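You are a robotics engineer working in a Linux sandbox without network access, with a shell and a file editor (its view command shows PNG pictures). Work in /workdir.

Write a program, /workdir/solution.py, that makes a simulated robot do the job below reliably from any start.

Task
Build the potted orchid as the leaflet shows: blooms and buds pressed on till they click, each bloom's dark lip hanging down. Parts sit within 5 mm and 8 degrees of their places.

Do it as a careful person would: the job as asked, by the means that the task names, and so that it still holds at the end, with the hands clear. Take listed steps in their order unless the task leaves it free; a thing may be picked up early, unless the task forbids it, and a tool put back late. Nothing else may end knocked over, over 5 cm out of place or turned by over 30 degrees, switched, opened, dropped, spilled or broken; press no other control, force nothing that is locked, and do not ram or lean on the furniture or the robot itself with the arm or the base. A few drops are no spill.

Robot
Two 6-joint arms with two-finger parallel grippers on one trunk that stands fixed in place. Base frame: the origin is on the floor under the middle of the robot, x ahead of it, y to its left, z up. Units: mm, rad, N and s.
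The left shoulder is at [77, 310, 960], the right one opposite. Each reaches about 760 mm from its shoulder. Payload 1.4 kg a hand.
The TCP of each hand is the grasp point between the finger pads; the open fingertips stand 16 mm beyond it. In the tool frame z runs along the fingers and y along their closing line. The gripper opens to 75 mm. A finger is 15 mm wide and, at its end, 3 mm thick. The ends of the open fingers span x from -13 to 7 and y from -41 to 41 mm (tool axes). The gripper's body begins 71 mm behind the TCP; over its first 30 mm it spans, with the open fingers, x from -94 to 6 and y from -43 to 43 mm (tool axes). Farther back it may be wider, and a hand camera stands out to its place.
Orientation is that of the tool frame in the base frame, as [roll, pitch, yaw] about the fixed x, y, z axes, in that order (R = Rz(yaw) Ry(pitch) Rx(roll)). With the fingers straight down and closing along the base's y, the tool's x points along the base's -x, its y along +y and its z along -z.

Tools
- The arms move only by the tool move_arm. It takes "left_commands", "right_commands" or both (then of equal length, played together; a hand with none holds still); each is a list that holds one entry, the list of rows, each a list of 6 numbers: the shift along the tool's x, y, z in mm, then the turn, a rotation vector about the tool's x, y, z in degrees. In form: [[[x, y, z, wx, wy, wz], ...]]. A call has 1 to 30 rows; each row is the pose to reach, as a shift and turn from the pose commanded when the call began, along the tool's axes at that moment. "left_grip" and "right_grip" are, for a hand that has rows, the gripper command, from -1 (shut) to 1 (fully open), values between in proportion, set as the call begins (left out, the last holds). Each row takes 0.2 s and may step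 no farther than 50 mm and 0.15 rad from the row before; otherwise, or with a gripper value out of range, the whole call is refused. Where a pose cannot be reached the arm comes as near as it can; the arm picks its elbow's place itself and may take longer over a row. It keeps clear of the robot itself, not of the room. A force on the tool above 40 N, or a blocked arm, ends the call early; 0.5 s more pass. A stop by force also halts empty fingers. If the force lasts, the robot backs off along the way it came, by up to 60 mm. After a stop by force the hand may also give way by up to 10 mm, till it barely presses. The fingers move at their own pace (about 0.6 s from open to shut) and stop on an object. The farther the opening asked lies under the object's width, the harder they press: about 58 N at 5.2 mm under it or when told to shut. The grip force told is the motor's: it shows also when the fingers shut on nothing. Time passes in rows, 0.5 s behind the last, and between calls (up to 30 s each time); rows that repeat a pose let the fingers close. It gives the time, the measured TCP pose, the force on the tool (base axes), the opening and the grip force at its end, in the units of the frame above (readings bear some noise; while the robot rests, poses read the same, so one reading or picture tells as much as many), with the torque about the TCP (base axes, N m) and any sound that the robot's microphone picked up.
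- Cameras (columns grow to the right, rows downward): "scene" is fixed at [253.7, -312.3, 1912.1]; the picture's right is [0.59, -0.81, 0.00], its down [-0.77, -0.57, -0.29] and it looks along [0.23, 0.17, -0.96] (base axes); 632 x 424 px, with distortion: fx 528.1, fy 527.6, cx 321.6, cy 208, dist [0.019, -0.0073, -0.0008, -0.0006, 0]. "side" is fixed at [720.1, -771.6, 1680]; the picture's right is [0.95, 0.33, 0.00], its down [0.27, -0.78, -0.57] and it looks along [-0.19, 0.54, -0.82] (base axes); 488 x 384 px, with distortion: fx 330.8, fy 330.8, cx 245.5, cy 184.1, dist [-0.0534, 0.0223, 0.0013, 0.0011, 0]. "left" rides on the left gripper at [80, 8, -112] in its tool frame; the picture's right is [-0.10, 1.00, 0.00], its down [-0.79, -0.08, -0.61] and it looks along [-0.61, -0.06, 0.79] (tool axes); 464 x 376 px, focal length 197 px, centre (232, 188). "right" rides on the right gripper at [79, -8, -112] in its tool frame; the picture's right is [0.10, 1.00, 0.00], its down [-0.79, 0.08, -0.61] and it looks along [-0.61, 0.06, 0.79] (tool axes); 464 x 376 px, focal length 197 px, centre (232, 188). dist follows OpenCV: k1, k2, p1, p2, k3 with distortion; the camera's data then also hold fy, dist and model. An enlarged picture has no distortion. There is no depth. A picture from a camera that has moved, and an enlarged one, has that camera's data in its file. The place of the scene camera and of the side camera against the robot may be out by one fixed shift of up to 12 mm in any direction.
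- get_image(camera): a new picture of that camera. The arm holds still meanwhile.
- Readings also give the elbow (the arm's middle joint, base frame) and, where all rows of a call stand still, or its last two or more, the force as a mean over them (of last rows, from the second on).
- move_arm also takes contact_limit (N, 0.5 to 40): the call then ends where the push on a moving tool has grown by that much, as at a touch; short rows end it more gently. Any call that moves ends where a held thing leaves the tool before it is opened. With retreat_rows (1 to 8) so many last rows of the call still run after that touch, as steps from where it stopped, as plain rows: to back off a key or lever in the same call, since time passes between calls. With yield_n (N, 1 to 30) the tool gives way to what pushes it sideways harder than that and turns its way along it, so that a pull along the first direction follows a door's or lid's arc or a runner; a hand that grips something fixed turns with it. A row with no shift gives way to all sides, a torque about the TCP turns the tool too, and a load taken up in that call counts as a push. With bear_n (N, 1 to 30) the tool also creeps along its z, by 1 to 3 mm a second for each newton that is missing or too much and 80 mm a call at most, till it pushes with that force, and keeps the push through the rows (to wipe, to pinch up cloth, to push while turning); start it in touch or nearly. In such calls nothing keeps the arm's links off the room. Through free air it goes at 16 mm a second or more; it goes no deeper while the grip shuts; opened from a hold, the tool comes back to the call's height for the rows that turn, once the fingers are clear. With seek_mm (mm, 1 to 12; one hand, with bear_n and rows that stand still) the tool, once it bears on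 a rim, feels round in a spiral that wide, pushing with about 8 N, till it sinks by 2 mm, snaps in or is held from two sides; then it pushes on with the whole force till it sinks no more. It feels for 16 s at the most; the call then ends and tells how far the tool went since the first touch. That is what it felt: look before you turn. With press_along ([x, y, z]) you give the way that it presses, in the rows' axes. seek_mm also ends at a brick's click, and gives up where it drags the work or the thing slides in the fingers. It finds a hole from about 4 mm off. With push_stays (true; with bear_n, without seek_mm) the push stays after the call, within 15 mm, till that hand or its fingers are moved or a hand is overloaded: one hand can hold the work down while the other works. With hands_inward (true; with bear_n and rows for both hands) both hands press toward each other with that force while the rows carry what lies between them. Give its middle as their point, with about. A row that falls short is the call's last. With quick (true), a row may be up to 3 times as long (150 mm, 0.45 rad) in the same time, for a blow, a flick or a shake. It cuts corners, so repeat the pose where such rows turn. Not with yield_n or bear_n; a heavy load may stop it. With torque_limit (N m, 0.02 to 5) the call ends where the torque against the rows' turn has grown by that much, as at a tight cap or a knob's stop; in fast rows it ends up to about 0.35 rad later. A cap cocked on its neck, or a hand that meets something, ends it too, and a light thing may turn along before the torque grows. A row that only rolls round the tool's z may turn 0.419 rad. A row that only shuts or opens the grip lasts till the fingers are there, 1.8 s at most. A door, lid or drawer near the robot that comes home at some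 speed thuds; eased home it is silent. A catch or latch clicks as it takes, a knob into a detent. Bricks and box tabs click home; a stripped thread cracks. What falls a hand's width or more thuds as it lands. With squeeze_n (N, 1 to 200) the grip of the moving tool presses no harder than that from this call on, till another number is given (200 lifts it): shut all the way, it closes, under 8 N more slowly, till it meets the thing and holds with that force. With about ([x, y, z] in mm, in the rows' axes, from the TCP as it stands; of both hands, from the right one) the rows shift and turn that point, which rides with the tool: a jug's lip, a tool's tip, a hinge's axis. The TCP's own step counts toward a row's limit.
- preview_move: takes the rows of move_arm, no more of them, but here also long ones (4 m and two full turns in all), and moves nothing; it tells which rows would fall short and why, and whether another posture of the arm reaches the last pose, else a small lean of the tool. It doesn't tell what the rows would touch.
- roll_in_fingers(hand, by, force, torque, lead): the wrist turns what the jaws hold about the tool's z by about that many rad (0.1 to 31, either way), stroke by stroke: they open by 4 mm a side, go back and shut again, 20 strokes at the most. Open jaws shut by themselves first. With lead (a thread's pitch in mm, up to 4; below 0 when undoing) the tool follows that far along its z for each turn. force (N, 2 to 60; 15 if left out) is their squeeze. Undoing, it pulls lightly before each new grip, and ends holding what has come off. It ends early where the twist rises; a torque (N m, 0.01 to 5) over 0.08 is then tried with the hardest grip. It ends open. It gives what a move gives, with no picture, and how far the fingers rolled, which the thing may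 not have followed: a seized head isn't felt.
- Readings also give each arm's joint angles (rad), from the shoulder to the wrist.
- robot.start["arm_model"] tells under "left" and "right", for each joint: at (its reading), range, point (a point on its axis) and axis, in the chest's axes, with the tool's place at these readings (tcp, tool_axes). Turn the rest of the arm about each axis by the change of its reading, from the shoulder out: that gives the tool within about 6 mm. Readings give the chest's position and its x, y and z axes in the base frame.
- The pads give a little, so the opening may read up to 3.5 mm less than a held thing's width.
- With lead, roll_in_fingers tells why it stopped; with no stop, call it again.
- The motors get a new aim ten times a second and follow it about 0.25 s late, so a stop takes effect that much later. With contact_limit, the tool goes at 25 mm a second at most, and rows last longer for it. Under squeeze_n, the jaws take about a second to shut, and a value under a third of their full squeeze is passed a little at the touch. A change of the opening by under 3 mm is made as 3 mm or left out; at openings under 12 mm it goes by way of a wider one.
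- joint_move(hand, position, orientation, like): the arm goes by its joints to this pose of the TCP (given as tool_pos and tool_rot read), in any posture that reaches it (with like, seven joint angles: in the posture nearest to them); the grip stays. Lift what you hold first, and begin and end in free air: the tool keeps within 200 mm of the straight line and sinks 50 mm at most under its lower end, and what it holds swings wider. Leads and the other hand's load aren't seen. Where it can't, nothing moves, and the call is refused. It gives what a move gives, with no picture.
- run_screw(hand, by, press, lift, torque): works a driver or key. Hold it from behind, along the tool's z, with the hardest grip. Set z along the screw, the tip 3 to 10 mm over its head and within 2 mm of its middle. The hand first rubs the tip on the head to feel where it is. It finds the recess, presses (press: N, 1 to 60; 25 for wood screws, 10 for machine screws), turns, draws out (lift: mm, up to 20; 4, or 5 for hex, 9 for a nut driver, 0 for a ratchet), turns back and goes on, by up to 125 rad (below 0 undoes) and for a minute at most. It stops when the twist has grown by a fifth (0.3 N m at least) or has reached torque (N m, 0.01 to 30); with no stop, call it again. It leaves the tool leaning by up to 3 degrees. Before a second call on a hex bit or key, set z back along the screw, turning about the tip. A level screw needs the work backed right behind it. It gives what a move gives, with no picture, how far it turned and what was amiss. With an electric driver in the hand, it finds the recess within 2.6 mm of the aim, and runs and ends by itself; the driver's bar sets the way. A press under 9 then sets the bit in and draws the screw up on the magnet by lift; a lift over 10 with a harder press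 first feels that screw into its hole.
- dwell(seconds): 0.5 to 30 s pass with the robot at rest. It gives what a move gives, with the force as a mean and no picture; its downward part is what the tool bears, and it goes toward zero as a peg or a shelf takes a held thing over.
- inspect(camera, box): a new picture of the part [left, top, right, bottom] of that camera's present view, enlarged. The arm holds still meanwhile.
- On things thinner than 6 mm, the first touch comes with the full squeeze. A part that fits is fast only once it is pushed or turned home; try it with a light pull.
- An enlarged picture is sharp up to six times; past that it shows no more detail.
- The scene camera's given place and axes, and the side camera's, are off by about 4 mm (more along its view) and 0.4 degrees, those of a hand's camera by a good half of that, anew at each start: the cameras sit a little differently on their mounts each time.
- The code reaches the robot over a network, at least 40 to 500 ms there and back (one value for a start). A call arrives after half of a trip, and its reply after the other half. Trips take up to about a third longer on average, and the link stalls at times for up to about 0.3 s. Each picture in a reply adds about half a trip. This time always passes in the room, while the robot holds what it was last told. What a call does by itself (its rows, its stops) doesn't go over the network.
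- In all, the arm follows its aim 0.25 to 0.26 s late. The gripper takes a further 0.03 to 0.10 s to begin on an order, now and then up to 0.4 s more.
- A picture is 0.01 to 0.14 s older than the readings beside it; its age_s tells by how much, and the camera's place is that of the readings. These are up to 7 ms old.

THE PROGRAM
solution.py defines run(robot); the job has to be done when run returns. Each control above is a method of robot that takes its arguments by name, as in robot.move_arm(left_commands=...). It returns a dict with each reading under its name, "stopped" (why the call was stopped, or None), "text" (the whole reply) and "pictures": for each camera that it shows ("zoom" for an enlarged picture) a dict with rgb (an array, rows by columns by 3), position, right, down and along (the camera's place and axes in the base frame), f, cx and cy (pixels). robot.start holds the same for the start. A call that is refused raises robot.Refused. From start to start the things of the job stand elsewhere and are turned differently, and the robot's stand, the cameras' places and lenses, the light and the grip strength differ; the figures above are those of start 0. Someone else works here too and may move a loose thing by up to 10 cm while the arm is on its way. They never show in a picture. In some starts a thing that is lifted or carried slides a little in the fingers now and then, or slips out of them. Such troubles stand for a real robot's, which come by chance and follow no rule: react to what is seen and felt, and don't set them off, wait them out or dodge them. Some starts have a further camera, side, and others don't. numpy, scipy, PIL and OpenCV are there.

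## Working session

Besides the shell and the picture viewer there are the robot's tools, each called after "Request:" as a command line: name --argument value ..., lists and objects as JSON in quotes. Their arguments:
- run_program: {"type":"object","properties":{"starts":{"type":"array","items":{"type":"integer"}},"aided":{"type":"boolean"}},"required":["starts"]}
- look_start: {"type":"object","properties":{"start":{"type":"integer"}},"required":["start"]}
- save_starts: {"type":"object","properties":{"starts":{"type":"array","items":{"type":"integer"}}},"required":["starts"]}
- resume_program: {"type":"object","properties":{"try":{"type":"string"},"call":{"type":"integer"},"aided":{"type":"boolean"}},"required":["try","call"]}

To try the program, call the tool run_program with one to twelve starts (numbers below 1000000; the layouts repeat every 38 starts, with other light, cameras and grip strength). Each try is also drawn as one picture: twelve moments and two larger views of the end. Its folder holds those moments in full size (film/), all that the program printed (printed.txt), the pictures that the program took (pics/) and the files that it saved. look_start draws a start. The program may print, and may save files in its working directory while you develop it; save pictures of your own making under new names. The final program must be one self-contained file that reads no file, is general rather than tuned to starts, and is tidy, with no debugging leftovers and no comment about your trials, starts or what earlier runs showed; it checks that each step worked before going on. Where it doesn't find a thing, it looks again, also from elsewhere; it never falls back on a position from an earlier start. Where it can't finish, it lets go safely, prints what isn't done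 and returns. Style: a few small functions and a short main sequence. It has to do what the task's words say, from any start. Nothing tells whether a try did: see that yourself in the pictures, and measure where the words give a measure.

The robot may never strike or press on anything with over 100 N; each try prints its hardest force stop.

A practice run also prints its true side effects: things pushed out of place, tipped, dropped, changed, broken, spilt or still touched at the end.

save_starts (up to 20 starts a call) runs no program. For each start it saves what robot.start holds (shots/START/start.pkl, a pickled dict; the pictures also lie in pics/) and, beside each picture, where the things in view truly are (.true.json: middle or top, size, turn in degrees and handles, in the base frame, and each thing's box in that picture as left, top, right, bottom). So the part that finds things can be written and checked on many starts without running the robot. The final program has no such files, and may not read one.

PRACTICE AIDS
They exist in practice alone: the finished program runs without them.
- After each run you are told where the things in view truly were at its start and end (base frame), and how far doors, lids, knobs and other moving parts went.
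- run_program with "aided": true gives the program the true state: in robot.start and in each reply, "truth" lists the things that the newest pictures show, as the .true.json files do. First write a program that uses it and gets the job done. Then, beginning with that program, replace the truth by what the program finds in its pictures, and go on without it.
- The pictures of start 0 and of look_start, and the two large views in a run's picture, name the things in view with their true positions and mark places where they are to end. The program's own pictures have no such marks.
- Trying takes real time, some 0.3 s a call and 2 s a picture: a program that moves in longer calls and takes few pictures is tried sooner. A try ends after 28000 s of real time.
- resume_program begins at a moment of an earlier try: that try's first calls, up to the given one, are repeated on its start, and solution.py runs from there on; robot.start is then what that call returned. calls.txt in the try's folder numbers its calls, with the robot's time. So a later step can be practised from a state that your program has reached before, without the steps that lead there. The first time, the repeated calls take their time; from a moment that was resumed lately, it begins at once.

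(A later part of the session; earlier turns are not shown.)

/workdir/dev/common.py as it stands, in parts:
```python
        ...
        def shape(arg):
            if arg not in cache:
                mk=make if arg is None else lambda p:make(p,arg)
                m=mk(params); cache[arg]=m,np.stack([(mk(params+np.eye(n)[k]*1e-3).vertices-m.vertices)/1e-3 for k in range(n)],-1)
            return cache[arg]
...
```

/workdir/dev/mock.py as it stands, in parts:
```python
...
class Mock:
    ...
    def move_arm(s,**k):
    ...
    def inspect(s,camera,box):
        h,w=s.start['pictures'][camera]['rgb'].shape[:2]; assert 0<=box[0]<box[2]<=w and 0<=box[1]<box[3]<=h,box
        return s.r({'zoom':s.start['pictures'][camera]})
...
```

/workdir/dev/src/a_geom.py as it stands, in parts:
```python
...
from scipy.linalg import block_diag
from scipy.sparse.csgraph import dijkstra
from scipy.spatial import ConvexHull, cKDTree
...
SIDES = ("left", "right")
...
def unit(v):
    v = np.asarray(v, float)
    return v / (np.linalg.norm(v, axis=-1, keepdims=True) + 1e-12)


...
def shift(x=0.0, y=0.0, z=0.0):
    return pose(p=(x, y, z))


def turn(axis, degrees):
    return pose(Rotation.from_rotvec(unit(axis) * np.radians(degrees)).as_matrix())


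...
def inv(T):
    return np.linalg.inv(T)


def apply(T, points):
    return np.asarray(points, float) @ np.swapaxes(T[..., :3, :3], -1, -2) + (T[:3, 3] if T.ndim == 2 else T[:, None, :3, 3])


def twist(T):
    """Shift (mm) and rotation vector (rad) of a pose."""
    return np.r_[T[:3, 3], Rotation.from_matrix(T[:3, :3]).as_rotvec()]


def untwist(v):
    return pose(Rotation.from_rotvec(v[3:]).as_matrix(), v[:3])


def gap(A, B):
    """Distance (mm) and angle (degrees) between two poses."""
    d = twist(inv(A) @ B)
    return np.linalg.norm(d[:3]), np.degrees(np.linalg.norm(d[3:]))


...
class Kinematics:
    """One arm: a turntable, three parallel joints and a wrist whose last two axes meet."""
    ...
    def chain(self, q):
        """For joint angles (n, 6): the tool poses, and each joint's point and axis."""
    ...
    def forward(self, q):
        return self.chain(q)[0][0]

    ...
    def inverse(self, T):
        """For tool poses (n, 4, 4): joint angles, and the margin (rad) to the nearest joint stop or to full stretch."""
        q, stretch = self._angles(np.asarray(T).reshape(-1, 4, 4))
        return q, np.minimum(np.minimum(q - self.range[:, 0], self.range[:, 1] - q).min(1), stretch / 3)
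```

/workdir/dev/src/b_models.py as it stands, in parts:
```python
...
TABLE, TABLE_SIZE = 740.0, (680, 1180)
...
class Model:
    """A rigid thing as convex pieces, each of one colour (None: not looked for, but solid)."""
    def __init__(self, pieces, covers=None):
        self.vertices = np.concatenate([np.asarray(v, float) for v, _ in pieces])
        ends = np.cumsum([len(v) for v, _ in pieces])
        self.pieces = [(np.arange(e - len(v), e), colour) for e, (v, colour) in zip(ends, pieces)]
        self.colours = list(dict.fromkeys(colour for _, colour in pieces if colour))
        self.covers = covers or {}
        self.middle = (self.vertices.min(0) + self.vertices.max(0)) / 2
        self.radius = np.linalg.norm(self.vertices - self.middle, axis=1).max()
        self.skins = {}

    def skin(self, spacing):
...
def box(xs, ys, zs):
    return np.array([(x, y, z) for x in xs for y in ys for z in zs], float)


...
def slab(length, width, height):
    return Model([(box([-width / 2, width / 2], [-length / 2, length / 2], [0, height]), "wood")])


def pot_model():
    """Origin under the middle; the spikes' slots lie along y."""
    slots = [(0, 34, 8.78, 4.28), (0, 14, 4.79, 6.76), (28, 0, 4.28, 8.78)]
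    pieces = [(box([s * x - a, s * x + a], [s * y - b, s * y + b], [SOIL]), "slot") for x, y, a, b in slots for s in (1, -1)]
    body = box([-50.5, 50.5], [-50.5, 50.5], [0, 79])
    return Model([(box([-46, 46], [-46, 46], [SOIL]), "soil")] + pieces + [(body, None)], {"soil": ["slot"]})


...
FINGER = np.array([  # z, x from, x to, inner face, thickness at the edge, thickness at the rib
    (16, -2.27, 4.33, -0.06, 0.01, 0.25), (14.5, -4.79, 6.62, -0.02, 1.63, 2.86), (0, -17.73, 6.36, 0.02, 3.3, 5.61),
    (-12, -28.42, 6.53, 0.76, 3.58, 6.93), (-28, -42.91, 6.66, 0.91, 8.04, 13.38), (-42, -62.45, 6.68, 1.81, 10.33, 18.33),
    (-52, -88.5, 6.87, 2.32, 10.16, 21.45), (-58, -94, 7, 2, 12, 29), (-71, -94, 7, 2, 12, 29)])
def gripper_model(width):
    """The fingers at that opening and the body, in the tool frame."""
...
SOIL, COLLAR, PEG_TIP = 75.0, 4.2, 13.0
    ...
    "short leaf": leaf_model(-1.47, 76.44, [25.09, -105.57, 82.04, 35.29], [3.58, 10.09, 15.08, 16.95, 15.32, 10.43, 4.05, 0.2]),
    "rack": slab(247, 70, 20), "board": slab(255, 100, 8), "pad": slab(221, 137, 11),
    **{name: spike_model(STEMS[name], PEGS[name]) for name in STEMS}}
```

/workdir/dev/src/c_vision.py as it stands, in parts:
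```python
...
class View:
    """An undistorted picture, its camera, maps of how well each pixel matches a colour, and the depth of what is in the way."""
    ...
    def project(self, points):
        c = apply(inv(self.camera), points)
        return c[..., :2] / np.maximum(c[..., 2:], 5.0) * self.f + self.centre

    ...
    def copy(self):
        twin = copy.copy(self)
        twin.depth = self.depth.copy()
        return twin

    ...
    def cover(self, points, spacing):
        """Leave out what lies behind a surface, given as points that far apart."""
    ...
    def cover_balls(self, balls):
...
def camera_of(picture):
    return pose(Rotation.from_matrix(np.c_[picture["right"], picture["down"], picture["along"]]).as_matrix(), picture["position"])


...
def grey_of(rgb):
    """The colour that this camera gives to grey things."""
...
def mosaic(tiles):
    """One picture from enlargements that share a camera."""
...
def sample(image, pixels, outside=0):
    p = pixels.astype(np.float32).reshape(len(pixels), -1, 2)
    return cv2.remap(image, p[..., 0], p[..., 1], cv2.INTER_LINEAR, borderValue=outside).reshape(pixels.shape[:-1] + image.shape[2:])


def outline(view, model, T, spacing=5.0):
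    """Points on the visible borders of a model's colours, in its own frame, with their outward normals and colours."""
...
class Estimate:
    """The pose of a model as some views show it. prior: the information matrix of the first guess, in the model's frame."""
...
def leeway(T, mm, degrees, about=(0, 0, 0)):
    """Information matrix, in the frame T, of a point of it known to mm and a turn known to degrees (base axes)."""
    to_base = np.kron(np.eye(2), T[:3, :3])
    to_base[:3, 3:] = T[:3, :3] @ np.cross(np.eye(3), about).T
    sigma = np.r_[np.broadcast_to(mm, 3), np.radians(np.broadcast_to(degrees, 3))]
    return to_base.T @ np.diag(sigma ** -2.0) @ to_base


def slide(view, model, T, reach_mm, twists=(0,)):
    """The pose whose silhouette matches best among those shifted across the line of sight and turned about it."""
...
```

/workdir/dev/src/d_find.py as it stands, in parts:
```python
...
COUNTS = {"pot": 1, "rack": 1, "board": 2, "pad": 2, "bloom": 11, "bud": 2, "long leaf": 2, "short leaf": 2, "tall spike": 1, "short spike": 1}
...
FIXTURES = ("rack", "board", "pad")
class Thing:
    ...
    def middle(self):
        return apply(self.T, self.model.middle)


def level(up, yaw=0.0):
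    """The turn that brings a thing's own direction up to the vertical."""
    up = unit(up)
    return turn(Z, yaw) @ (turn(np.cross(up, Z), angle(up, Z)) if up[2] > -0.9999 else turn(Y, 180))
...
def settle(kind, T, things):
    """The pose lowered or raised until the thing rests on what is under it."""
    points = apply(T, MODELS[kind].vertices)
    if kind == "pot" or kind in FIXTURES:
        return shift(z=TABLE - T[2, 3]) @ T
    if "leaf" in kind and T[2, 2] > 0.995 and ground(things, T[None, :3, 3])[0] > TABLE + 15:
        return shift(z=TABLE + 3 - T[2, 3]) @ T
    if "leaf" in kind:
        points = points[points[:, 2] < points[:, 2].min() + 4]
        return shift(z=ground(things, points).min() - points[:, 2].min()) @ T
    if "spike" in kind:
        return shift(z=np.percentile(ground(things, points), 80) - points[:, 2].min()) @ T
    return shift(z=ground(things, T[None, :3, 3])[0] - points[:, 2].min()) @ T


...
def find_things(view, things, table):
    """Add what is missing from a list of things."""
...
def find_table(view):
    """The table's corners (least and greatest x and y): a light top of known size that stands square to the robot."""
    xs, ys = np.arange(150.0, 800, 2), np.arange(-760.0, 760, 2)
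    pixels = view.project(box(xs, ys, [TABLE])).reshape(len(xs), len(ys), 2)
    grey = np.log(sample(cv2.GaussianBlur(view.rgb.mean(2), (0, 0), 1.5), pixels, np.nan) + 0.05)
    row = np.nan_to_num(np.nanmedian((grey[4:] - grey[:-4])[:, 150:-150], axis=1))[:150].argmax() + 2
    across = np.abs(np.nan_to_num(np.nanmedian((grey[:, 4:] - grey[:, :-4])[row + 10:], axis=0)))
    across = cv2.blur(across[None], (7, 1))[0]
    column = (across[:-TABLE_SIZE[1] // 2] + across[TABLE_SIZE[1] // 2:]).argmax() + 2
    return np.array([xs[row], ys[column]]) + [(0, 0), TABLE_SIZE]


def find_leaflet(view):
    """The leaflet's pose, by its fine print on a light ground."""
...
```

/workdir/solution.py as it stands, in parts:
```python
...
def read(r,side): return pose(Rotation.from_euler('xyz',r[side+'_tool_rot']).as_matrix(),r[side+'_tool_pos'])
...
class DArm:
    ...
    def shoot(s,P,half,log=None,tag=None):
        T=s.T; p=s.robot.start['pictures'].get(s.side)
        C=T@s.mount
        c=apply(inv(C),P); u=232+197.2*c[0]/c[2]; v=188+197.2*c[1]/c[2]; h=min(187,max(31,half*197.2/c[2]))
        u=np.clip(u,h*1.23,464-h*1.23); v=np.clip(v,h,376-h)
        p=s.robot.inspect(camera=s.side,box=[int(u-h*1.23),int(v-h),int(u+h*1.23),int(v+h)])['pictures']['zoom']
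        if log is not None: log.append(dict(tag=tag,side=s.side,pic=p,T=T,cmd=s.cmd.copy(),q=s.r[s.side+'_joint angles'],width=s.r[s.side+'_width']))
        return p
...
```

```bash
cd /workdir && python - <<'EOF'
p='dev/src/b_models.py'; s=open(p).read()
s=s.replace('"rack": slab(247, 70, 20), "board": slab(255, 100, 8), "pad": slab(221, 137, 11),','"rack": slab(249, 72, 17), "board": slab(259, 103, 8), "pad": slab(223, 138, 11),')
s=s.replace('''    body = box([-50.5, 50.5], [-50.5, 50.5], [0, 79])
    return Model([(box([-46, 46], [-46, 46], [SOIL]), "soil")] + pieces + [(body, None)], {"soil": ["slot"]})''',
'''    walls = [(apply(turn(Z, a), box([46.5, 50.5], [-50.5, 50.5], [0, 79])), None) for a in range(0, 360, 90)]
    return Model([(box([-46, 46], [-46, 46], [SOIL]), "soil")] + pieces + walls, {"soil": ["slot"]})''')
s=s.replace("        self.skins = {}\n","        self.skins, self.spacing = {}, 12 if self.radius > 200 else 1.5 if self.radius < 30 else 2.5\n")
open(p,'w').write(s)
p='dev/src/d_find.py'; s=open(p).read()
s=s.replace('''        return apply(self.T, self.model.middle)
''','''        return apply(self.T, self.model.middle)

    @property
    def skin(self):
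        return apply(self.T, self.model.skin(self.model.spacing))
''')
s=s.replace("> TABLE + 15:","> TABLE + 14:")
open(p,'w').write(s)
EOF
cat > dev/src/e_arm.py <<'EOF'


# ---------------------------------------------------------------- the arms

PLAY = np.array([7, 20, 20, 13, 13, 12]) / 1000  # how far friction leaves each joint behind its aim
LEVER = np.array([500, 500, 400, 250, 200, 100])  # mm of travel for each radian of a joint
FULL_WIDTH = 75.0


def finger_balls():
    """Balls (x, y, z, radius) that hold the finger whose inner face is at y = 0."""
    balls = []
    for z, r in (13.5, 2), (10, 2.2), (6, 2.5), (2, 2.8), (-3, 3), (-9, 3.4), (-16, 4.5), (-25, 6.5), (-36, 9), (-50, 12), (-62, 14):
        low, high, inner = (np.interp(-z, -FINGER[:, 0], FINGER[:, i]) for i in (1, 2, 3))
        n = int((high - low - 2 * r) / (1.7 * r)) + 2
        balls += [(x, inner + r - 0.3, z, r) for x in np.linspace(low + r, high - r, n)]
    return np.array(balls)


FINGER_BALLS = finger_balls()
BODY_BALLS = np.array([(x, y, -86, 19) for x in (-78, -54, -30, -6) for y in (-33, -11, 11, 33)]
                      + [(-44, 0, z, 36) for z in (-120, -150, -180)] + [(88, 0, -122, 25), (55, 0, -135, 22), (20, 0, -125, 22)])


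def hand_balls(width):
    finger = FINGER_BALLS + [0, width / 2, 0, 0]
    return np.r_[finger, finger * [1, -1, 1, 1], BODY_BALLS]


def carry(T, balls):
    """Balls (k, 4) moved by poses (n, 4, 4)."""
    return np.concatenate([apply(T, balls[:, :3]), np.broadcast_to(balls[:, 3:], (len(T), len(balls), 1))], -1)


def between(A, B, share):
    """The pose that part of the way from A to B, on a straight line."""
    return A @ untwist(twist(inv(A) @ B) * share)


class Arm:
    """One arm with its camera. Its poses and joint angles are the true ones, as far as they are calibrated."""

    def __init__(self, robot, side):
        self.robot, self.side, self.kin = robot, side, Kinematics(robot.start, side)
        self.offsets, self.backlash = np.zeros(6), 0.0
        self.play, self.sag, self.way = PLAY.copy(), np.zeros(6), np.zeros(6)
        self.held, self.in_hand = None, np.eye(4)
        self.update(robot.start)
        self.goal, self.command = self.read, self.kin.forward(self.read)
        self.mount = self.given_mount = inv(self.command) @ camera_of(robot.start["pictures"][side])

    def update(self, reply):
        self.reply = {key: value for key, value in reply.items() if key != "pictures"}
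        self.read = np.array(reply[self.side + "_joint angles"])[Kinematics.JOINTS]
        self.width = reply[self.side + "_width"]

    @property
    def q(self):
        return self.read + self.offsets + self.backlash * self.way * np.eye(6)[0]

    @property
    def T(self):
        return self.kin.forward(self.q)

    def joints(self, T):
        return self.kin.inverse(T)[0][0]

    def balls(self, qs, width=None, load=None):
        """Balls (n, k, 4) that hold the links, the hand and a load (balls in the tool frame)."""
        T, p, _ = self.kin.chain(qs)
        links = [p[:, a] + (p[:, a + 1] - p[:, a]) * s for a, shares in ((1, (0.6, 0.8)), (2, np.arange(6) / 6), (3, (0, 0.5, 1))) for s in shares]
        links = np.concatenate([np.stack(links, 1), np.full((len(T), len(links), 1), 45.0)], -1)
        hand = hand_balls(self.width if width is None else width)
        return np.concatenate([carry(T, hand if load is None else np.r_[hand, load]), links], 1)

    @property
    def load(self):
        return None if self.held is None else thing_balls(self.held.model, self.in_hand)

    def send(self, poses, **options):
        """Command poses, in as many rows and calls as that takes."""
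        rows = []
        for T in poses:
            last = rows[-1] if rows else self.command
            n = int(max(np.array(gap(last, T)) / (46, 8))) + 1
            rows += [between(last, T, (i + 1) / n) for i in range(n)]
        for chunk in np.array_split(np.array(rows), -(-len(rows) // 30)):
            steps = [(twist(inv(self.command) @ T) * np.repeat([1, 180 / np.pi], 3)).tolist() for T in chunk]
            self.update(self.robot.move_arm(**{self.side + "_commands": [steps]}, **options))
            self.command = chunk[-1]
            if self.reply["stopped"]:
                self.goal, self.command, self.way = self.read, self.kin.forward(self.read), np.zeros(6)
                raise Trouble(f"the {self.side} arm was stopped: {self.reply['stopped']}")

    def follow(self, path, learn=0.0, **options):
        """Drive through joint angles, aiming past each by what friction holds back; learn from where the arm ends."""
        aims = []
        for q in path - self.offsets:
            way = np.where(np.abs(q - self.goal) > 2e-4, np.sign(q - self.goal), self.way)
            if not aims and (way != self.way).any():
                aims.append(self.goal + self.sag + self.play * way)
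            self.way, self.goal = way, q
            aims.append(q + self.sag + self.play * way - self.backlash * way * np.eye(6)[0])
        self.send(self.kin.chain(aims + aims[-1:])[0], **options)
        miss = np.clip(path[-1] - self.q, -0.02, 0.02)
        self.sag = np.clip(self.sag + learn * miss, -0.04, 0.04)
        self.play = np.clip(self.play + min(learn, 0.15) * miss * self.way, 0.3 * PLAY, 2 * PLAY)

    def line(self, A, B, step=4.0):
        """Joint angles that lead straight from one pose to another."""
        n = int(max(np.array(gap(A, B)) / (step, step / 2))) + 1
        return self.kin.inverse(np.array([between(A, B, (i + 1) / n) for i in range(n)]))[0]

    @property
    def aim(self):
        return self.kin.forward(self.goal + self.offsets)

    def straight(self, T, step=4.0, learn=0.0, **options):
        self.follow(self.line(self.aim, T, step), learn, **options)

    def approach(self, T, back, tolerance, point=(0, 0, 0), tries=6):
        """Come to a pose from a short way back, again and again until a point of the tool is that near across the way."""
        start, way = shift(*back) @ T, unit(back)
        path = self.line(start, T, 3.0)
        short = path[-1] - self.joints(start)
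        path = path - np.outer(np.linspace(1, 0, len(path)), np.sign(short) * np.maximum(0.008 - np.abs(short), 0))
        for attempt in range(tries):
            self.follow(np.r_[self.line(self.aim, self.kin.forward(path[0]), 8.0), path], 0.7 if attempt < 2 else 0.4)
            miss = apply(self.T, point) - apply(T, point)
            if np.linalg.norm(miss - way * (miss @ way) * 0.7) < tolerance:
                break
        return miss

    def grip(self, width, force=200):
        """Open or shut the fingers, pressing no harder than that."""
        options = {self.side + "_grip": float(np.clip(2 * width / FULL_WIDTH - 1, -1, 1)), "squeeze_n": force}
        self.send([self.command], **options)
        for _ in range(6):
            before = self.width
            self.send([self.command])
            if abs(self.width - before) < 0.3:
                return


class Trouble(Exception):
    """A step that didn't go as planned."""


def thing_balls(model, T, radius=2.0):
    points = apply(T, model.skin(5))
    return np.c_[points, np.full(len(points), radius)]
EOF
cat > dev/src/f_space.py <<'EOF'


# ---------------------------------------------------------------- keeping clear

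ROBOT_BOXES = [((-300, -440, 0), (178, 440, 855)), ((-90, -50, 0), (20, 50, 1800)), ((-300, 500, 0), (215, 1000, 920)),
               ((0, 240, 0), (120, 360, 1010)), ((0, -360, 0), (120, -240, 1010))]
ROOM = 14.0  # mm kept free around an arm that travels


def box_distance(points, low, high):
    out = np.maximum(np.asarray(low) - points, points - np.asarray(high))
    return np.linalg.norm(np.maximum(out, 0), axis=-1) + np.minimum(out.max(-1), 0)


class Space:
    """The table, the robot's stand, some things and perhaps another arm, as obstacles."""

    def __init__(self, table, things, other=None, margin=0.0):
        self.table, self.margin = table, margin
        self.boxes = [(np.eye(4), *corners) for corners in ROBOT_BOXES + [((*table[0], 0), (*table[1], TABLE))]]
        self.flat = [(inv(t.T), t.model.vertices.min(0), t.model.vertices.max(0)) for t in things if t.kind in FIXTURES]
        self.trees = [(cKDTree(np.concatenate([np.zeros((1, 3))] + [t.skin for t in things if t.kind not in FIXTURES + ("leaflet",)])), 0)]
        self.trees += [(cKDTree(t.skin), 15) for t in things if t.kind == "leaflet"]
        if other:
            balls = other.balls(other.q, load=other.load)[0]
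            self.trees += [(cKDTree(balls[balls[:, 3] > 30, :3]), 50), (cKDTree(balls[:, :3]), 30)]

    def clearance(self, balls, enough=25.0):
        """For sets of balls (n, k, 4), the least gap of each to the obstacles, counted up to a limit."""
        points, radii = balls[..., :3].reshape(-1, 3), balls[..., 3].ravel() + self.margin
        gaps = np.full(len(points), float(enough))
        for boxes, near in (self.boxes[-1:] + self.flat, points[:, 2] - radii < TABLE + 20 + enough), (self.boxes[:-1], points[:, 0] - radii < 215 + enough):
            for T, low, high in boxes:
                gaps[near] = np.minimum(gaps[near], box_distance(apply(T, points[near]), low, high) - radii[near])
        for small in radii < 10, radii >= 10:
            for tree, thick in self.trees if small.any() else ():
                distance = tree.query(points[small], distance_upper_bound=radii[small].max() + thick + enough)[0]
                gaps[small] = np.minimum(gaps[small], distance - radii[small] - thick)
        return gaps.reshape(balls.shape[:2]).min(1)

    def room(self, arm, poses, width, load=None, enough=ROOM):
        """For tool poses: the clearance of the arm, or a number far below zero where it can't reach."""
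        qs, margin = arm.kin.inverse(poses)
        gaps = np.full(len(qs), -99.0)
        reached = np.flatnonzero(margin > 0.045)
        for part in np.array_split(reached, len(reached) // 400 + 1) if len(reached) else ():
            gaps[part] = self.clearance(arm.balls(qs[part], width, load), enough)
        return gaps


def travel(a, b):
    return np.linalg.norm((a - b) * LEVER, axis=-1)


def waypoints(arm, ends, rng, n):
    """Joint angles above, behind and between two ends."""
    poses = arm.kin.chain(ends[0] + rng.uniform(-0.2, 1.2, (n, 1)).clip(0, 1) * (ends[1] - ends[0]) + rng.normal(size=(n, 6)) * rng.uniform(0, 0.3, (n, 1)))[0]
    poses[:, :3, 3] += rng.uniform(0, 1, (n, 1)) ** 2 * 250 * Z - rng.uniform(0, 1, (n, 1)) ** 2 * 200 * poses[:, :3, 2]
    near = [shift(z=up) @ T @ shift(z=-back) for T in arm.kin.chain(ends)[0] for up in (0, 40, 100) for back in (0, 40, 100) if up + back]
    qs, margin = arm.kin.inverse(np.r_[poses, near])
    return qs[margin > 0.06]


def find_route(arm, space, start, goal, load=None):
    """Joint angles between which the arm can travel in straight joint moves, or None."""
    ends, rng = np.array([start, goal]), np.random.default_rng(0)
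    at_ends = space.clearance(arm.balls(ends, load=load))

    def free(a, b):
        qs = np.linspace(a, b, int(travel(a, b) / 12) + 2)
        need = np.minimum(ROOM, (at_ends - 1.5 + 0.08 * travel(qs[:, None], ends)).min(1))
        return (space.clearance(arm.balls(qs, load=load), ROOM) >= need).all()

    for n in (0, 60, 300):
        extra = waypoints(arm, ends, rng, n) if n else np.zeros((0, 6))
        nodes = np.r_[ends, extra[space.clearance(arm.balls(extra, load=load), ROOM) >= 0.8 * ROOM] if n else extra]
        cost, known = travel(nodes[:, None], nodes) + 60, {}
        while len(known) < 250:
            before = dijkstra(cost, indices=0, return_predecessors=True)[1]
            if before[1] < 0:
                break
            route = [1]
            while route[0]:
                route.insert(0, before[route[0]])
            for i, j in zip(route, route[1:]):
                known[i, j] = known.get((i, j)) or free(nodes[i], nodes[j])
                if not known[i, j]:
                    cost[i, j] = cost[j, i] = 0
                    break
            else:
                return nodes[route]
    return None


def paced(route, step=30.0):
    """Joint angles along a route that start and end gently and slow down at its corners."""
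    rows = []
    for a, b in zip(route, route[1:]):
        t = np.linspace(0, 1, int(travel(a, b) / step * 1.2) + 4)[1:]
        rows.append(a + np.outer(0.3 * t + 0.7 * t * t * (3 - 2 * t), b - a))
    return np.concatenate(rows)
EOF
cat > dev/src/g_cell.py <<'EOF'


# ---------------------------------------------------------------- the robot among the things

PARKS = np.array([(-0.6, -0.9, 2.3, 1.1, 1.57, 0), (0.25, -0.9, 2.3, 1.1, 1.57, 0)])
DOWNWARD = np.array([turn(Z, yaw) @ turn(Y, -tilt) @ turn(Y, 180) @ turn(Z, roll)
                     for yaw in range(-120, 121, 15) for tilt in range(4, 110, 12) for roll in range(-90, 91, 30)])


class Cell:
    """Both arms, the cameras and what is known about the things."""

    def __init__(self, robot):
        self.robot, self.arms = robot, [Arm(robot, side) for side in SIDES]
        self.lenses = {name: robot.start["pictures"][name] for name in ("scene", *SIDES)}
        self.whites = {name: grey_of(picture["rgb"]) for name, picture in self.lenses.items()}
        self.scene, self.table, self.things = camera_of(self.lenses["scene"]), None, []

    def all(self, kind):
        return [thing for thing in self.things if thing.kind == kind]

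    @property
    def pot(self):
        return self.all("pot")[0]

    def other(self, arm):
        return self.arms[arm is self.arms[0]]

    def space(self, arm=None, without=(), margin=0.0):
        """The obstacles; with an arm given, the other arm is one of them."""
        held = [a.held for a in self.arms]
        return Space(self.table, [t for t in self.things if t not in without and t not in held], arm and self.other(arm), margin)

    def go(self, arm, q, margin=0.0):
        """Travel to joint angles, around whatever is in the way."""
        route = find_route(arm, self.space(arm, margin=margin), arm.q, q, arm.load)
        if route is None:
            raise Trouble(f"the {arm.side} arm has no free way")
        arm.follow(paced(route), 0.2)

    def park(self, arm, which=0):
        if travel(arm.q, PARKS[which]) > 80:
            self.go(arm, PARKS[which])

    def photo(self, arm, point, radius):
        """An enlarged view of a point's surroundings, from an arm's camera or else from the scene camera."""
        name = arm.side if arm else "scene"
        lens, c = self.lenses[name], apply(inv(arm.T @ arm.mount if arm else self.scene), point)
        size = np.array(lens["rgb"].shape[1::-1])
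        half = size / 2 * np.clip(2 * radius * lens["f"] / max(c[2], 1) / size[1], 1 / 6, 1)
        centre = np.clip(c[:2] / max(c[2], 1) * lens["f"] + [lens["cx"], lens["cy"]], half, size - half)
        reply = self.robot.inspect(camera=name, box=np.round(np.r_[centre - half, centre + half]).astype(int).tolist())
        for each in self.arms:
            each.update(reply)
        view = View(reply["pictures"]["zoom"], self.whites[name], arm.T @ arm.mount if arm else self.scene)
        view.doubt = view.doubt * (1 if arm else 2)
        for each in self.arms:
            view.cover_balls(each.balls(each.q)[0] + [0, 0, 0, 0.7 if each is arm else 3])
        return view

    def masked(self, view, thing):
        """A view with what other things hide of a thing left out."""
        view = view.copy()
        for other in self.things:
            near = np.linalg.norm(np.cross(other.middle - thing.middle, unit(thing.middle - view.camera[:3, 3])))
            if other is not thing and other.kind not in ("leaflet", "pad", "board") and near < thing.model.radius + other.model.radius + 10:
                view.cover(other.skin, other.model.spacing)
        return view

    def estimate(self, thing, views, mm, degrees, T=None):
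        T = thing.T if T is None else T
        return Estimate(thing.model, T, leeway(T, mm, degrees, thing.model.middle), [self.masked(view, thing) for view in views])

    def survey(self):
        """Look over the table with the scene camera, and add what isn't known yet."""
        height, width = self.lenses["scene"]["rgb"].shape[:2]
        boxes = [[round(k) for k in (i * width / 3, j * height / 3, (i + 1) * width / 3, (j + 1) * height / 3)] for j in range(3) for i in range(3)]
        view = View(mosaic([self.robot.inspect(camera="scene", box=b)["pictures"]["zoom"] for b in boxes]), self.whites["scene"], self.scene)
        for arm in self.arms:
            view.cover_balls(arm.balls(arm.q)[0] + [0, 0, 0, 8])
        if self.table is None:
            self.table, self.things = find_table(view), [find_leaflet(view)]
        find_things(view, self.things, self.table)

    def viewpoints(self, arm, point, ahead, space, room=ROOM):
        """Joint angles from which an arm has a point at that place in its tool frame, and the lines of sight."""
        poses = shift(*point) @ DOWNWARD @ shift(*-np.asarray(ahead, float))
        qs, margin = arm.kin.inverse(poses)
        poses, qs = poses[margin > 0.1], qs[margin > 0.1]
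        free = space.room(arm, poses, arm.width, arm.load, room) >= room
        return qs[free], unit(point - (poses[free] @ arm.mount)[:, :3, 3])


def solve_calibration(cell, sightings, fingers):
    """Joint offsets, backlash, camera mounts and the pot's pose that best explain the pictures of the pot and the fingers."""
    spread = np.r_[np.tile(np.r_[np.full(6, 0.04), 0.002, np.full(3, 1.6), np.full(3, 0.005)], 2), 15, 15, 0.5, 0.001, 0.001, 0.05]

    def misses(p):
        p, terms = p * spread, [p]
        for arm, own in zip(cell.arms, p[:26].reshape(2, 13)):
            mount, seen = arm.given_mount @ untwist(own[7:]), sightings[arm.side]
            tools = arm.kin.chain([read + own[:6] + own[6] * way * np.eye(6)[0] for read, way, _, _ in seen])[0] if seen else []
            terms += [root @ twist(inv(T @ mount @ M) @ cell.pot.T @ untwist(p[26:])) for T, (_, _, M, root) in zip(tools, seen)]
            terms += [root @ twist(inv(mount @ M)) for M, root in fingers[arm.side]]
        return np.concatenate(terms)

    result = least_squares(misses, np.zeros(len(spread)), loss="soft_l1", f_scale=2, max_nfev=8)
    p = result.x * spread
    for arm, own in zip(cell.arms, p[:26].reshape(2, 13)):
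        arm.offsets, arm.backlash, arm.mount = own[:6], own[6], arm.given_mount @ untwist(own[7:])
    cell.pot.T = cell.pot.T @ untwist(p[26:])
    return result


def in_camera(estimate):
    """An estimate's pose in its one camera's frame, and the root of its information matrix."""
    return inv(estimate.views[0].camera) @ estimate.T, np.linalg.cholesky(inv(estimate.covariance)).T


def sight_pot(cell, arm, doubt):
    view, pot = cell.photo(arm, apply(cell.pot.T, SOIL * Z), 65 + doubt), cell.pot
    view.doubt = np.array([0.5, 0.5, 0.5, 0.0015, 0.0015, 0.0015])
    view = cell.masked(view, pot)
    T = slide(view, pot.model, pot.T, doubt, np.arange(-3, 4) * doubt / 30)
    found, = fit([Estimate(pot.model, T, leeway(T, 25, 6, SOIL * Z), [view])], (20, 14, 10, 6, 4, 3, 3))
    return [(arm.read, arm.way, *in_camera(found))] if found.share > 0.6 else []


def sight_fingers(cell, arm):
    """Pictures of an arm's own fingertips against a bare part of the table."""
    spots = box(cell.table[0, 0] + np.arange(100, 500, 40), np.linspace(cell.table[0, 1] + 70, cell.table[1, 1] - 70, 26), [TABLE])
    taken = cKDTree(np.concatenate([t.model.skin(12) @ t.T[:3, :3].T + t.T[:3, 3] for t in cell.things])[:, :2]).query(spots[:, :2])[0]
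    spot = spots[np.argmax(np.minimum(taken, 120) - 0.1 * np.linalg.norm(spots - arm.kin.points[0], axis=1))]
    qs, _ = cell.viewpoints(arm, spot, -arm.mount[:3, 3] * 1.2, cell.space(arm), 40)
    cell.go(arm, qs[travel(qs, arm.q).argmin()])
    found = []
    for width in (60, 25):
        arm.grip(width)
        view = cell.photo(arm, apply(arm.T, -5 * Z), 0.45 * width + 15)
        view.rgb, view.doubt = view.rgb / np.percentile(view.rgb, 90, axis=(0, 1)).astype(np.float32), view.doubt / 4
        view.depth[:] = FAR
        estimate, = fit([Estimate(gripper_model(arm.width), arm.T, leeway(arm.T, 4, 1), [view])], (24, 16, 10, 6, 4, 3))
        found += [in_camera(estimate)] if estimate.share > 0.6 else []
    return found


def calibrate(cell):
    """Find how far the arms and cameras are off their readings, by looking at the pot from many postures."""
    sightings, fingers = {side: [] for side in SIDES}, {side: [] for side in SIDES}
    for arm in cell.arms:
        visited = [PARKS[0]]
        for i in range(14):
            known = len(sightings[arm.side])
            margin, ahead = (45, 240) if known < 3 else (15, (110, 200)[i % 2])
            qs, sights = cell.viewpoints(arm, apply(cell.pot.T, SOIL * Z), (15, 0, ahead), cell.space(arm, margin=margin))
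            qs = qs[sights[:, 2] < -0.55]
            if known < 9 and len(qs):
                novelty = np.linalg.norm((qs[:, None] - visited) * [3, 1.5, 1.5, 1.5, 1.5, 0.7], axis=2).min(1)
                visited.append(qs[novelty.argmax() if known else np.abs(qs[:, 3:] - [0, 1.57, 0]).sum(1).argmin()])
                cell.go(arm, visited[-1], margin)
                sightings[arm.side] += sight_pot(cell, arm, 70 if known < 2 else 40 if known < 4 else 12)
                result = solve_calibration(cell, sightings, fingers)
        if len(sightings[arm.side]) < 6:
            raise Trouble(f"the {arm.side} camera doesn't find the pot")
        fingers[arm.side] = sight_fingers(cell, arm)
        result = solve_calibration(cell, sightings, fingers)
        cell.park(arm)
    return sightings, fingers, result


def align_scene(cell, seen):
    """Shift the scene camera, and all that it has found, so that it agrees with the arms about the pot."""
    move = shift(*(cell.pot.T[:3, 3] - seen[:3, 3]) * [1, 1, 0])
    cell.scene, cell.table = move @ cell.scene, cell.table + move[:2, 3]
    for thing in cell.things:
        if thing is not cell.pot:
            thing.T = move @ thing.T


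def take_stock(cell):
    """Fold the arms back and find everything."""
    for park in PARKS:
        for arm in cell.arms:
            arm.follow(paced([arm.q, arm.joints(shift(z=60) @ arm.T), park] if cell.table is None else [arm.q, park]), 0.2)
        cell.survey()
        if all(len(cell.all(kind)) == n for kind, n in COUNTS.items()):
            break
    for arm in cell.arms:
        cell.park(arm)
EOF
sed -i 's/^from scipy.sparse.csgraph/from scipy.optimize import least_squares\nfrom scipy.sparse.csgraph/' dev/src/a_geom.py
cat > dev/debug.py <<'EOF'


# ================= dev only
import pickle,time,json,os,traceback
from PIL import Image
np.set_printoptions(precision=2,suppress=True,linewidth=200)
class Counted:
    def __init__(s,robot,n=0): s.r=robot; s.n=n; s.start=robot.start; s.Refused=robot.Refused; s.truth=robot.start.get('truth')
    def __getattr__(s,name):
        def f(**k):
            r=getattr(s.r,name)(**k); s.n+=1; s.last=r
            if r.get('truth') and r['pictures']: s.truth=r['truth']
            for line in r['text'].split('\n'):
                if name!='inspect' and not line.startswith(('t:','left_','right_','chest')) and line.strip(): print('  [%d] TXT'%s.n,line[:200])
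            return r
        return f
def checkpoint(cell,name,extra=None):
    r=cell.robot; cell.robot=None
    for a in cell.arms: a.robot=None
    st=dict(cell={k:v for k,v in cell.__dict__.items() if k not in('arms','things')},n=r.n,extra=extra,
        things=[{k:v for k,v in t.__dict__.items() if k!='model'} for t in cell.things],
        arms=[{k:(v.__dict__ if k=='kin' else (cell.things.index(v) if v else None) if k=='held' else v) for k,v in a.__dict__.items()} for a in cell.arms])
    pickle.dump(st,open(name+'.pkl','wb')); cell.robot=r
    for a in cell.arms: a.robot=r
    print('CHECKPOINT',name,'call',r.n,'t',round(cell.arms[0].reply['t']),'cpu',round(time.process_time()))
def restore(path,robot=None):
    st=pickle.load(open(path,'rb')); cell=Cell.__new__(Cell); cell.__dict__.update(st['cell']); cell.robot=robot and Counted(robot,st['n']); cell.things=[]; cell.arms=[]; cell.extra=st['extra']
    for d in st['things']:
        t=Thing(d['kind'],d['T']); t.__dict__.update(d); cell.things.append(t)
    for d in st['arms']:
        a=Arm.__new__(Arm); a.__dict__.update(d); a.kin=Kinematics.__new__(Kinematics); a.kin.__dict__.update(d['kin']); a.robot=cell.robot
        a.held=None if d['held'] is None else cell.things[d['held']]; cell.arms.append(a)
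    return cell
def overlay(estimates,j):
    view=estimates[0].views[j]; img=np.clip(view.rgb*150,0,255).astype(np.uint8).copy()
    for e,col in zip(estimates,((255,255,0),(0,255,255),(255,0,0))):
        a,n,c=outline(e.views[j],e.model,e.T,4)
        for x,y in np.round(e.views[j].project(apply(e.T,a))).astype(int):
            if 0<=x<img.shape[1] and 0<=y<img.shape[0]: img[y,x]=col
    cv2.putText(img,' '.join('%.2f'%e.share for e in estimates),(3,14),0,0.5,(255,255,0),1)
    return img
def save_fit(estimates,name):
    ims=[overlay(estimates,j) for j in range(len(estimates[0].views))]; h=max(i.shape[0] for i in ims)
    Image.fromarray(np.concatenate([np.pad(i,((0,h-i.shape[0]),(0,0),(0,0))) for i in ims],1)).save(name+'.jpg',quality=88)
EOF
cat > dev/x1.py <<'EOF'
_fit=fit; FITS=[]
def fit(estimates,*a):
    r=_fit(estimates,*a)
    if ON[0]: save_fit(r,'fit%03d'%len(FITS)); FITS.append(round(r[0].share,2))
    return r
ON=[0]
def run(robot):
    robot=Counted(robot); cell=Cell(robot)
    take_stock(cell); print({k:n-len(cell.all(k)) for k,n in COUNTS.items() if len(cell.all(k))<n}); checkpoint(cell,'stock')
    seen=cell.pot.T; ON[0]=1
    S,F,res=calibrate(cell); align_scene(cell,seen); print(np.array(FITS))
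    print('pot',seen[:3,3],cell.pot.T[:3,3],np.degrees(np.arctan2(cell.pot.T[1,0],cell.pot.T[0,0])),'rms',res.fun[32:].std())
    for a in cell.arms: print(np.degrees(a.offsets),np.degrees(a.backlash),twist(inv(a.given_mount)@a.mount)*[1,1,1,57,57,57],a.play*1e3,a.sag*1e3)
    checkpoint(cell,'calibrated',(S,F))
EOF
cat > dev/build.sh <<'EOF'
#!/bin/bash
cd /workdir; cat dev/src/*.py > solution.py
if [ -n "$1" ]; then cat dev/debug.py >> solution.py; for f in "$@"; do cat dev/$f.py >> solution.py; done; fi
python -m py_compile solution.py
EOF
chmod +x dev/build.sh; dev/build.sh x1; python -W ignore dev/t2.py 0 2 3 8 9 2>&1 | grep -v BAD | cut -c1-100
```

```text
0 [0.4 6.9] [ 344. -648. 1024.  532.] [752.29 -60.  ]
   missing {} low [('board', np.float64(0.66)), ('rack', np.float64(0.57)), ('bud', np.float64(0.66)
2 [0.3 6.5] [ 256. -590.  936.  590.] [696.29 -61.71]
   missing {'bud': 1} low [('board', np.float64(0.73)), ('board', np.float64(0.75)), ('rack', np.flo
3 [0.4 6.9] [ 292. -636.  972.  544.] [736.29 -52.57]
   missing {} low [('board', np.float64(0.78)), ('short leaf', np.float64(0.78)), ('bud', np.float64
8 [0.3 6.7] [ 290. -624.  970.  556.] [734.   -79.43]
   missing {'bloom': 1, 'bud': 1} low [('board', np.float64(0.68)), ('rack', np.float64(0.74)), ('bu
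9 [0.3 6.8] [ 198. -642.  878.  538.] [638.57 -44.57]
   missing {'bloom': 1, 'bud': 1} low [('board', np.float64(0.69)), ('pad', np.float64(0.77)), ('bud
```

Request:
run_program --starts '[2,5]'

```text
start 2: the program crashed; ended at 53 s after 30 calls; force stops 0; side effects: none; picture: runs/014_start2/film.png
truly, at the start (base frame, mm): orchid pot middle [480.0, -4.0, 779.0], turned 84.0 degrees; long orchid leaf middle [379.0, -69.0, 755.0], turned -109.0 degrees; long orchid leaf middle [378.0, 88.0, 770.0], turned -1.0 degrees; short orchid leaf middle [356.0, 20.0, 770.0], turned -1.0 degrees; short orchid leaf middle [289.0, -121.0, 762.0], turned 4.0 degrees; tall flower spike middle [622.0, 333.0, 759.0], turned -36.0 degrees; short flower spike middle [503.0, -347.0, 759.0], turned -105.0 degrees; orchid bloom middle [291.0, 170.0, 749.0], turned 78.0 degrees; orchid bloom middle [410.0, 182.0, 757.0], turned -57.0 degrees; orchid bloom middle [310.0, 267.0, 750.0], turned -179.0 degrees; orchid bloom middle [549.0, 116.0, 749.0], turned 162.0 degrees; orchid bloom middle [341.0, 332.0, 757.0], turned -82.0 degrees; orchid bloom middle [415.0, 330.0, 757.0], turned -137.0 degrees; orchid bud middle [273.0, 430.0, 747.0], turned -141.0 degrees; orchid bloom middle [341.0, -187.0, 757.0], turned -98.0 degrees; orchid bloom middle [298.0, -341.0, 749.0], turned -100.0 degrees
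truly, at the end (base frame, mm): orchid pot middle [480.0, -4.0, 779.0], turned 84.0 degrees; long orchid leaf middle [379.0, -69.0, 755.0], turned -109.0 degrees; long orchid leaf middle [378.0, 88.0, 770.0], turned -1.0 degrees; short orchid leaf middle [356.0, 20.0, 770.0], turned -1.0 degrees; short orchid leaf middle [289.0, -121.0, 762.0], turned 4.0 degrees; tall flower spike middle [622.0, 333.0, 759.0], turned -36.0 degrees; short flower spike middle [503.0, -347.0, 759.0], turned -105.0 degrees; orchid bloom middle [291.0, 170.0, 749.0], turned 78.0 degrees; orchid bloom middle [410.0, 182.0, 757.0], turned -57.0 degrees; orchid bloom middle [310.0, 267.0, 750.0], turned -179.0 degrees; orchid bloom middle [549.0, 116.0, 749.0], turned 162.0 degrees; orchid bloom middle [341.0, 332.0, 757.0], turned -82.0 degrees; orchid bloom middle [415.0, 330.0, 757.0], turned -137.0 degrees; orchid bud middle [273.0, 430.0, 747.0], turned -141.0 degrees; orchid bloom middle [341.0, -187.0, 757.0], turned -98.0 degrees; orchid bloom middle [298.0, -341.0, 749.0], turned -100.0 degrees
  [1] TXT left hand out of reach, approached as far as the arm can: row 2 (row 2: joint 4 at its end (1 is at the shoulder); short by 3.0 mm and 0.0 rad)
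  [1] TXT left joints allow a turn about the tool's z of: [2.967, -1.396]
  [2] TXT left joints allow a turn about the tool's z of: [2.443, -1.222]
  [3] TXT right hand out of reach, approached as far as the arm can: row 7 (row 7: joint 4 at its end (1 is at the shoulder); short by 10.0 mm and 0.0 rad)
  [3] TXT right joints allow a turn about the tool's z of: [1.571, -2.618]
  [4] TXT right joints allow a turn about the tool's z of: [1.396, -3.142]
  [14] TXT left joints allow a turn about the tool's z of: [2.793, -1.745]
  [15] TXT right joints allow a turn about the tool's z of: [1.92, -2.618]
  [25] TXT left joints allow a turn about the tool's z of: [2.967, -1.396]
  [26] TXT left joints allow a turn about the tool's z of: [2.443, -1.222]
  [27] TXT right joints allow a turn about the tool's z of: [1.745, -2.618]
  [28] TXT right joints allow a turn about the tool's z of: [1.396, -3.142]
{}
CHECKPOINT stock call 28 t 40 cpu 8
  [29] TXT left joints allow a turn about the tool's z of: [2.269, -1.745]
Traceback (most recent call last):
  File "solution.py", line 1286, in run
    S,F,res=calibrate(cell); align_scene(cell,seen); print(np.array(FITS))
            ~~~~~~~~~^^^^^^
  File "solution.py", line 1203, in calibrate
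    sightings[arm.side] += sight_pot(cell, arm, 70 if known < 2 else 40 if known < 4 else 12)
                           ~~~~~~~~~^^^^^^^^^^^^^^^^^^^^^^^^^^^^^^^^^^^^^^^^^^^^^^^^^^^^^^^^^
  File "solution.py", line 1163, in sight_pot
    view, pot = cell.photo(arm, apply(cell.pot.T, SOIL * Z), 65 + doubt), cell.pot
                ~~~~~~~~~~^^^^^^^^^^^^^^^^^^^^^^^^^^^^^^^^^^^^^^^^^^^^^^
  File "solution.py", line 1096, in photo
    each.update(reply)
    ~~~~~~~~~~~^^^^^^^
  File "solution.py", line 844, in update
    self.read = np.array(reply[self.side + "_joint angles"])[Kinematics.JOINTS]
                         ~~~~~^^^^^^^^^^^^^^^^^^^^^^^^^^^^^
KeyError: 'left_joint angles'

start 5: the program crashed; ended at 41 s after 17 calls; force stops 0; side effects: none; picture: runs/014_start5/film.png
truly, at the start (base frame, mm): orchid pot middle [470.0, 34.0, 779.0], turned -69.0 degrees; long orchid leaf middle [325.0, -34.0, 770.0], turned 0.0 degrees; long orchid leaf middle [325.0, 102.0, 770.0], turned 0.0 degrees; short orchid leaf middle [305.0, 34.0, 770.0], turned 0.0 degrees; short orchid leaf middle [305.0, -102.0, 770.0], turned 0.0 degrees; tall flower spike middle [470.0, 299.0, 759.0], turned -25.0 degrees; short flower spike middle [516.0, -326.0, 759.0], turned -153.0 degrees; orchid bloom middle [280.0, 205.0, 757.0], turned -88.0 degrees; orchid bloom middle [354.0, 207.0, 757.0], turned -53.0 degrees; orchid bloom middle [278.0, 279.0, 757.0], turned -108.0 degrees; orchid bloom middle [352.0, 281.0, 757.0], turned -38.0 degrees; orchid bloom middle [227.0, 356.0, 749.0], turned -29.0 degrees; orchid bloom middle [350.0, 355.0, 757.0], turned -133.0 degrees; orchid bud middle [317.0, 525.0, 747.0], turned 53.0 degrees; orchid bloom middle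 [215.0, -231.0, 749.0], turned -155.0 degrees; orchid bloom middle [367.0, -171.0, 757.0], turned -57.0 degrees
truly, at the end (base frame, mm): orchid pot middle [470.0, 34.0, 779.0], turned -69.0 degrees; long orchid leaf middle [325.0, -34.0, 770.0], turned 0.0 degrees; long orchid leaf middle [325.0, 102.0, 770.0], turned 0.0 degrees; short orchid leaf middle [305.0, 34.0, 770.0], turned 0.0 degrees; short orchid leaf middle [305.0, -102.0, 770.0], turned 0.0 degrees; tall flower spike middle [470.0, 299.0, 759.0], turned -25.0 degrees; short flower spike middle [516.0, -326.0, 759.0], turned -153.0 degrees; orchid bloom middle [280.0, 205.0, 757.0], turned -88.0 degrees; orchid bloom middle [354.0, 207.0, 757.0], turned -53.0 degrees; orchid bloom middle [278.0, 279.0, 757.0], turned -108.0 degrees; orchid bloom middle [352.0, 281.0, 757.0], turned -38.0 degrees; orchid bloom middle [227.0, 356.0, 749.0], turned -29.0 degrees; orchid bloom middle [350.0, 355.0, 757.0], turned -133.0 degrees; orchid bud middle [317.0, 525.0, 747.0], turned 53.0 degrees; orchid bloom middle [215.0, -231.0, 749.0], turned -155.0 degrees; orchid bloom middle [367.0, -171.0, 757.0], turned -57.0 degrees
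  [1] TXT left hand out of reach, approached as far as the arm can: row 7 (row 7: joint 4 at its end (1 is at the shoulder); short by 11.0 mm and 0.0 rad)
  [1] TXT left joints allow a turn about the tool's z of: [2.618, -1.571]
  [2] TXT left joints allow a turn about the tool's z of: [3.142, -1.396]
  [3] TXT right hand out of reach, approached as far as the arm can: row 6 (row 6: joint 4 at its end (1 is at the shoulder); short by 7.0 mm and 0.0 rad)
  [3] TXT right joints allow a turn about the tool's z of: [1.396, -2.793]
  [4] TXT right joints allow a turn about the tool's z of: [1.396, -3.316]
solution.py:766: RuntimeWarning: All-NaN slice encountered
  row = np.nan_to_num(np.nanmedian((grey[4:] - grey[:-4])[:, 150:-150], axis=1))[:150].argmax() + 2
solution.py:767: RuntimeWarning: All-NaN slice encountered
  across = np.abs(np.nan_to_num(np.nanmedian((grey[:, 4:] - grey[:, :-4])[row + 10:], axis=0)))
  [14] TXT left joints allow a turn about the tool's z of: [3.142, -1.396]
  [15] TXT right joints allow a turn about the tool's z of: [1.396, -3.142]
{}
CHECKPOINT stock call 15 t 29 cpu 7
  [16] TXT left joints allow a turn about the tool's z of: [2.269, -1.92]
Traceback (most recent call last):
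  File "solution.py", line 1286, in run
    S,F,res=calibrate(cell); align_scene(cell,seen); print(np.array(FITS))
            ~~~~~~~~~^^^^^^
  File "solution.py", line 1203, in calibrate
    sightings[arm.side] += sight_pot(cell, arm, 70 if known < 2 else 40 if known < 4 else 12)
                           ~~~~~~~~~^^^^^^^^^^^^^^^^^^^^^^^^^^^^^^^^^^^^^^^^^^^^^^^^^^^^^^^^^
  File "solution.py", line 1163, in sight_pot
    view, pot = cell.photo(arm, apply(cell.pot.T, SOIL * Z), 65 + doubt), cell.pot
                ~~~~~~~~~~^^^^^^^^^^^^^^^^^^^^^^^^^^^^^^^^^^^^^^^^^^^^^^
  File "solution.py", line 1096, in photo
    each.update(reply)
    ~~~~~~~~~~~^^^^^^^
  File "solution.py", line 844, in update
    self.read = np.array(reply[self.side + "_joint angles"])[Kinematics.JOINTS]
                         ~~~~~^^^^^^^^^^^^^^^^^^^^^^^^^^^^^
KeyError: 'left_joint angles'
```

```bash
cd /workdir && python - <<'EOF'
p='dev/src/g_cell.py'; s=open(p).read()
s=s.replace('''        for each in self.arms:
            each.update(reply)
''','')
s=s.replace("arm.follow(paced([arm.q, arm.joints(shift(z=60) @ arm.T), park] if cell.table is None else [arm.q, park]), 0.2)","arm.follow(paced([arm.q, park]), 0.2)")
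open(p,'w').write(s)
p='dev/src/d_find.py'; s=open(p).read()
s=s.replace('''    grey = np.log(sample(cv2.GaussianBlur(view.rgb.mean(2), (0, 0), 1.5), pixels, np.nan) + 0.05)
    row = np.nan_to_num(np.nanmedian((grey[4:] - grey[:-4])[:, 150:-150], axis=1))[:150].argmax() + 2
    across = np.abs(np.nan_to_num(np.nanmedian((grey[:, 4:] - grey[:, :-4])[row + 10:], axis=0)))
''','''    grey = np.ma.masked_invalid(np.log(sample(cv2.GaussianBlur(view.rgb.mean(2), (0, 0), 1.5), pixels, np.nan) + 0.05))
    row = np.ma.median((grey[4:] - grey[:-4])[:150, 150:-150], axis=1).filled(0).argmax() + 2
    across = np.abs(np.ma.median((grey[:, 4:] - grey[:, :-4])[row + 10:], axis=0).filled(0))
''')
open(p,'w').write(s)
p='dev/debug.py'; s=open(p).read()
s=s.replace("not line.startswith(('t:','left_','right_','chest')) and","not line.startswith(('t:','left_','right_','chest')) and 'joints allow' not in line and")
s=s.replace("class Counted:",'''say=print
def print(*a,**k):
    with open('log.txt','a') as f: say(*a,**k,file=f)
class Counted:''')
open(p,'w').write(s)
EOF
cat > dev/mock.py <<'EOF'
"""Kinematic dry run with blank hand pictures: python dev/mock.py START (scene tiles from runs/013)"""
import sys,pickle,runpy,os,copy,glob,numpy as np
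from scipy.spatial.transform import Rotation
g=runpy.run_path('/workdir/solution.py'); globals().update({k:v for k,v in g.items() if not k.startswith('__') and k!='print'})
class Mock:
    class Refused(Exception): pass
    def __init__(s,n):
        s.start=pickle.load(open(f'/workdir/shots/{n}/start.pkl','rb')); s.K={d:Kinematics(s.start,d) for d in SIDES}; s.n=0; s.w={d:75 for d in SIDES}
        s.T={d:s.K[d].forward(np.array(s.start[d+'_joint angles'])[Kinematics.JOINTS]) for d in SIDES}; s.k=0
        s.tiles=pickle.load(open(glob.glob(f'/workdir/runs/013_start{n}/log.pkl')[0],'rb'))['tiles']
    def r(s,pics={}):
        r={k:v for k,v in s.start.items()}; r['pictures']=pics; r['text']='chest'; s.n+=1
        for d in SIDES: r[d+'_joint angles']=np.insert(s.K[d].inverse(s.T[d])[0][0],2,0).tolist(); r[d+'_width']=s.w[d]
        return r
    def move_arm(s,**k):
        for d in SIDES:
            if d+'_commands' in k:
                rows=np.array(k[d+'_commands'][0]); assert len(rows)<=30; T0=P=s.T[d]
                if d+'_grip' in k: s.w[d]=37.5*(1+k[d+'_grip'])
                for row in rows:
                    T=T0@untwist(row*[1,1,1,*[np.pi/180]*3]); a,b=gap(P,T)
                    if a>50 or b>8.59: raise s.Refused(f'step {a} {b}')
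                    if s.K[d].inverse(T)[1][0]<0: print('unreachable',d,T[:3,3])
                    P=T
                s.T[d]=P
        return s.r()
    def inspect(s,camera,box):
        h,w=s.start['pictures'][camera]['rgb'].shape[:2]; assert 0<=box[0]<box[2]<=w and 0<=box[1]<box[3]<=h,box
        if camera=='scene' and box[2]-box[0] in (w//3,w//3+1): s.k+=1; return s.r({'zoom':s.tiles[(s.k-1)%9]})
        return s.r({'zoom':s.start['pictures'][camera]})
os.chdir('/tmp'); m=Mock(sys.argv[1]); g['run'](m); print('ok',m.n,'calls')
EOF
dev/build.sh x1; python dev/mock.py 2 2>&1 | tail -8
```

```text
    os.chdir('/tmp'); m=Mock(sys.argv[1]); g['run'](m); print('ok',m.n,'calls')
                                           ~~~~~~~~^^^
  File "/workdir/solution.py", line 1287, in run
    S,F,res=calibrate(cell); align_scene(cell,seen); print(np.array(FITS))
            ~~~~~~~~~^^^^^^
  File "/workdir/solution.py", line 1204, in calibrate
    raise Trouble(f"the {arm.side} camera doesn't find the pot")
<run_path>.Trouble: the left camera doesn't find the pot
```

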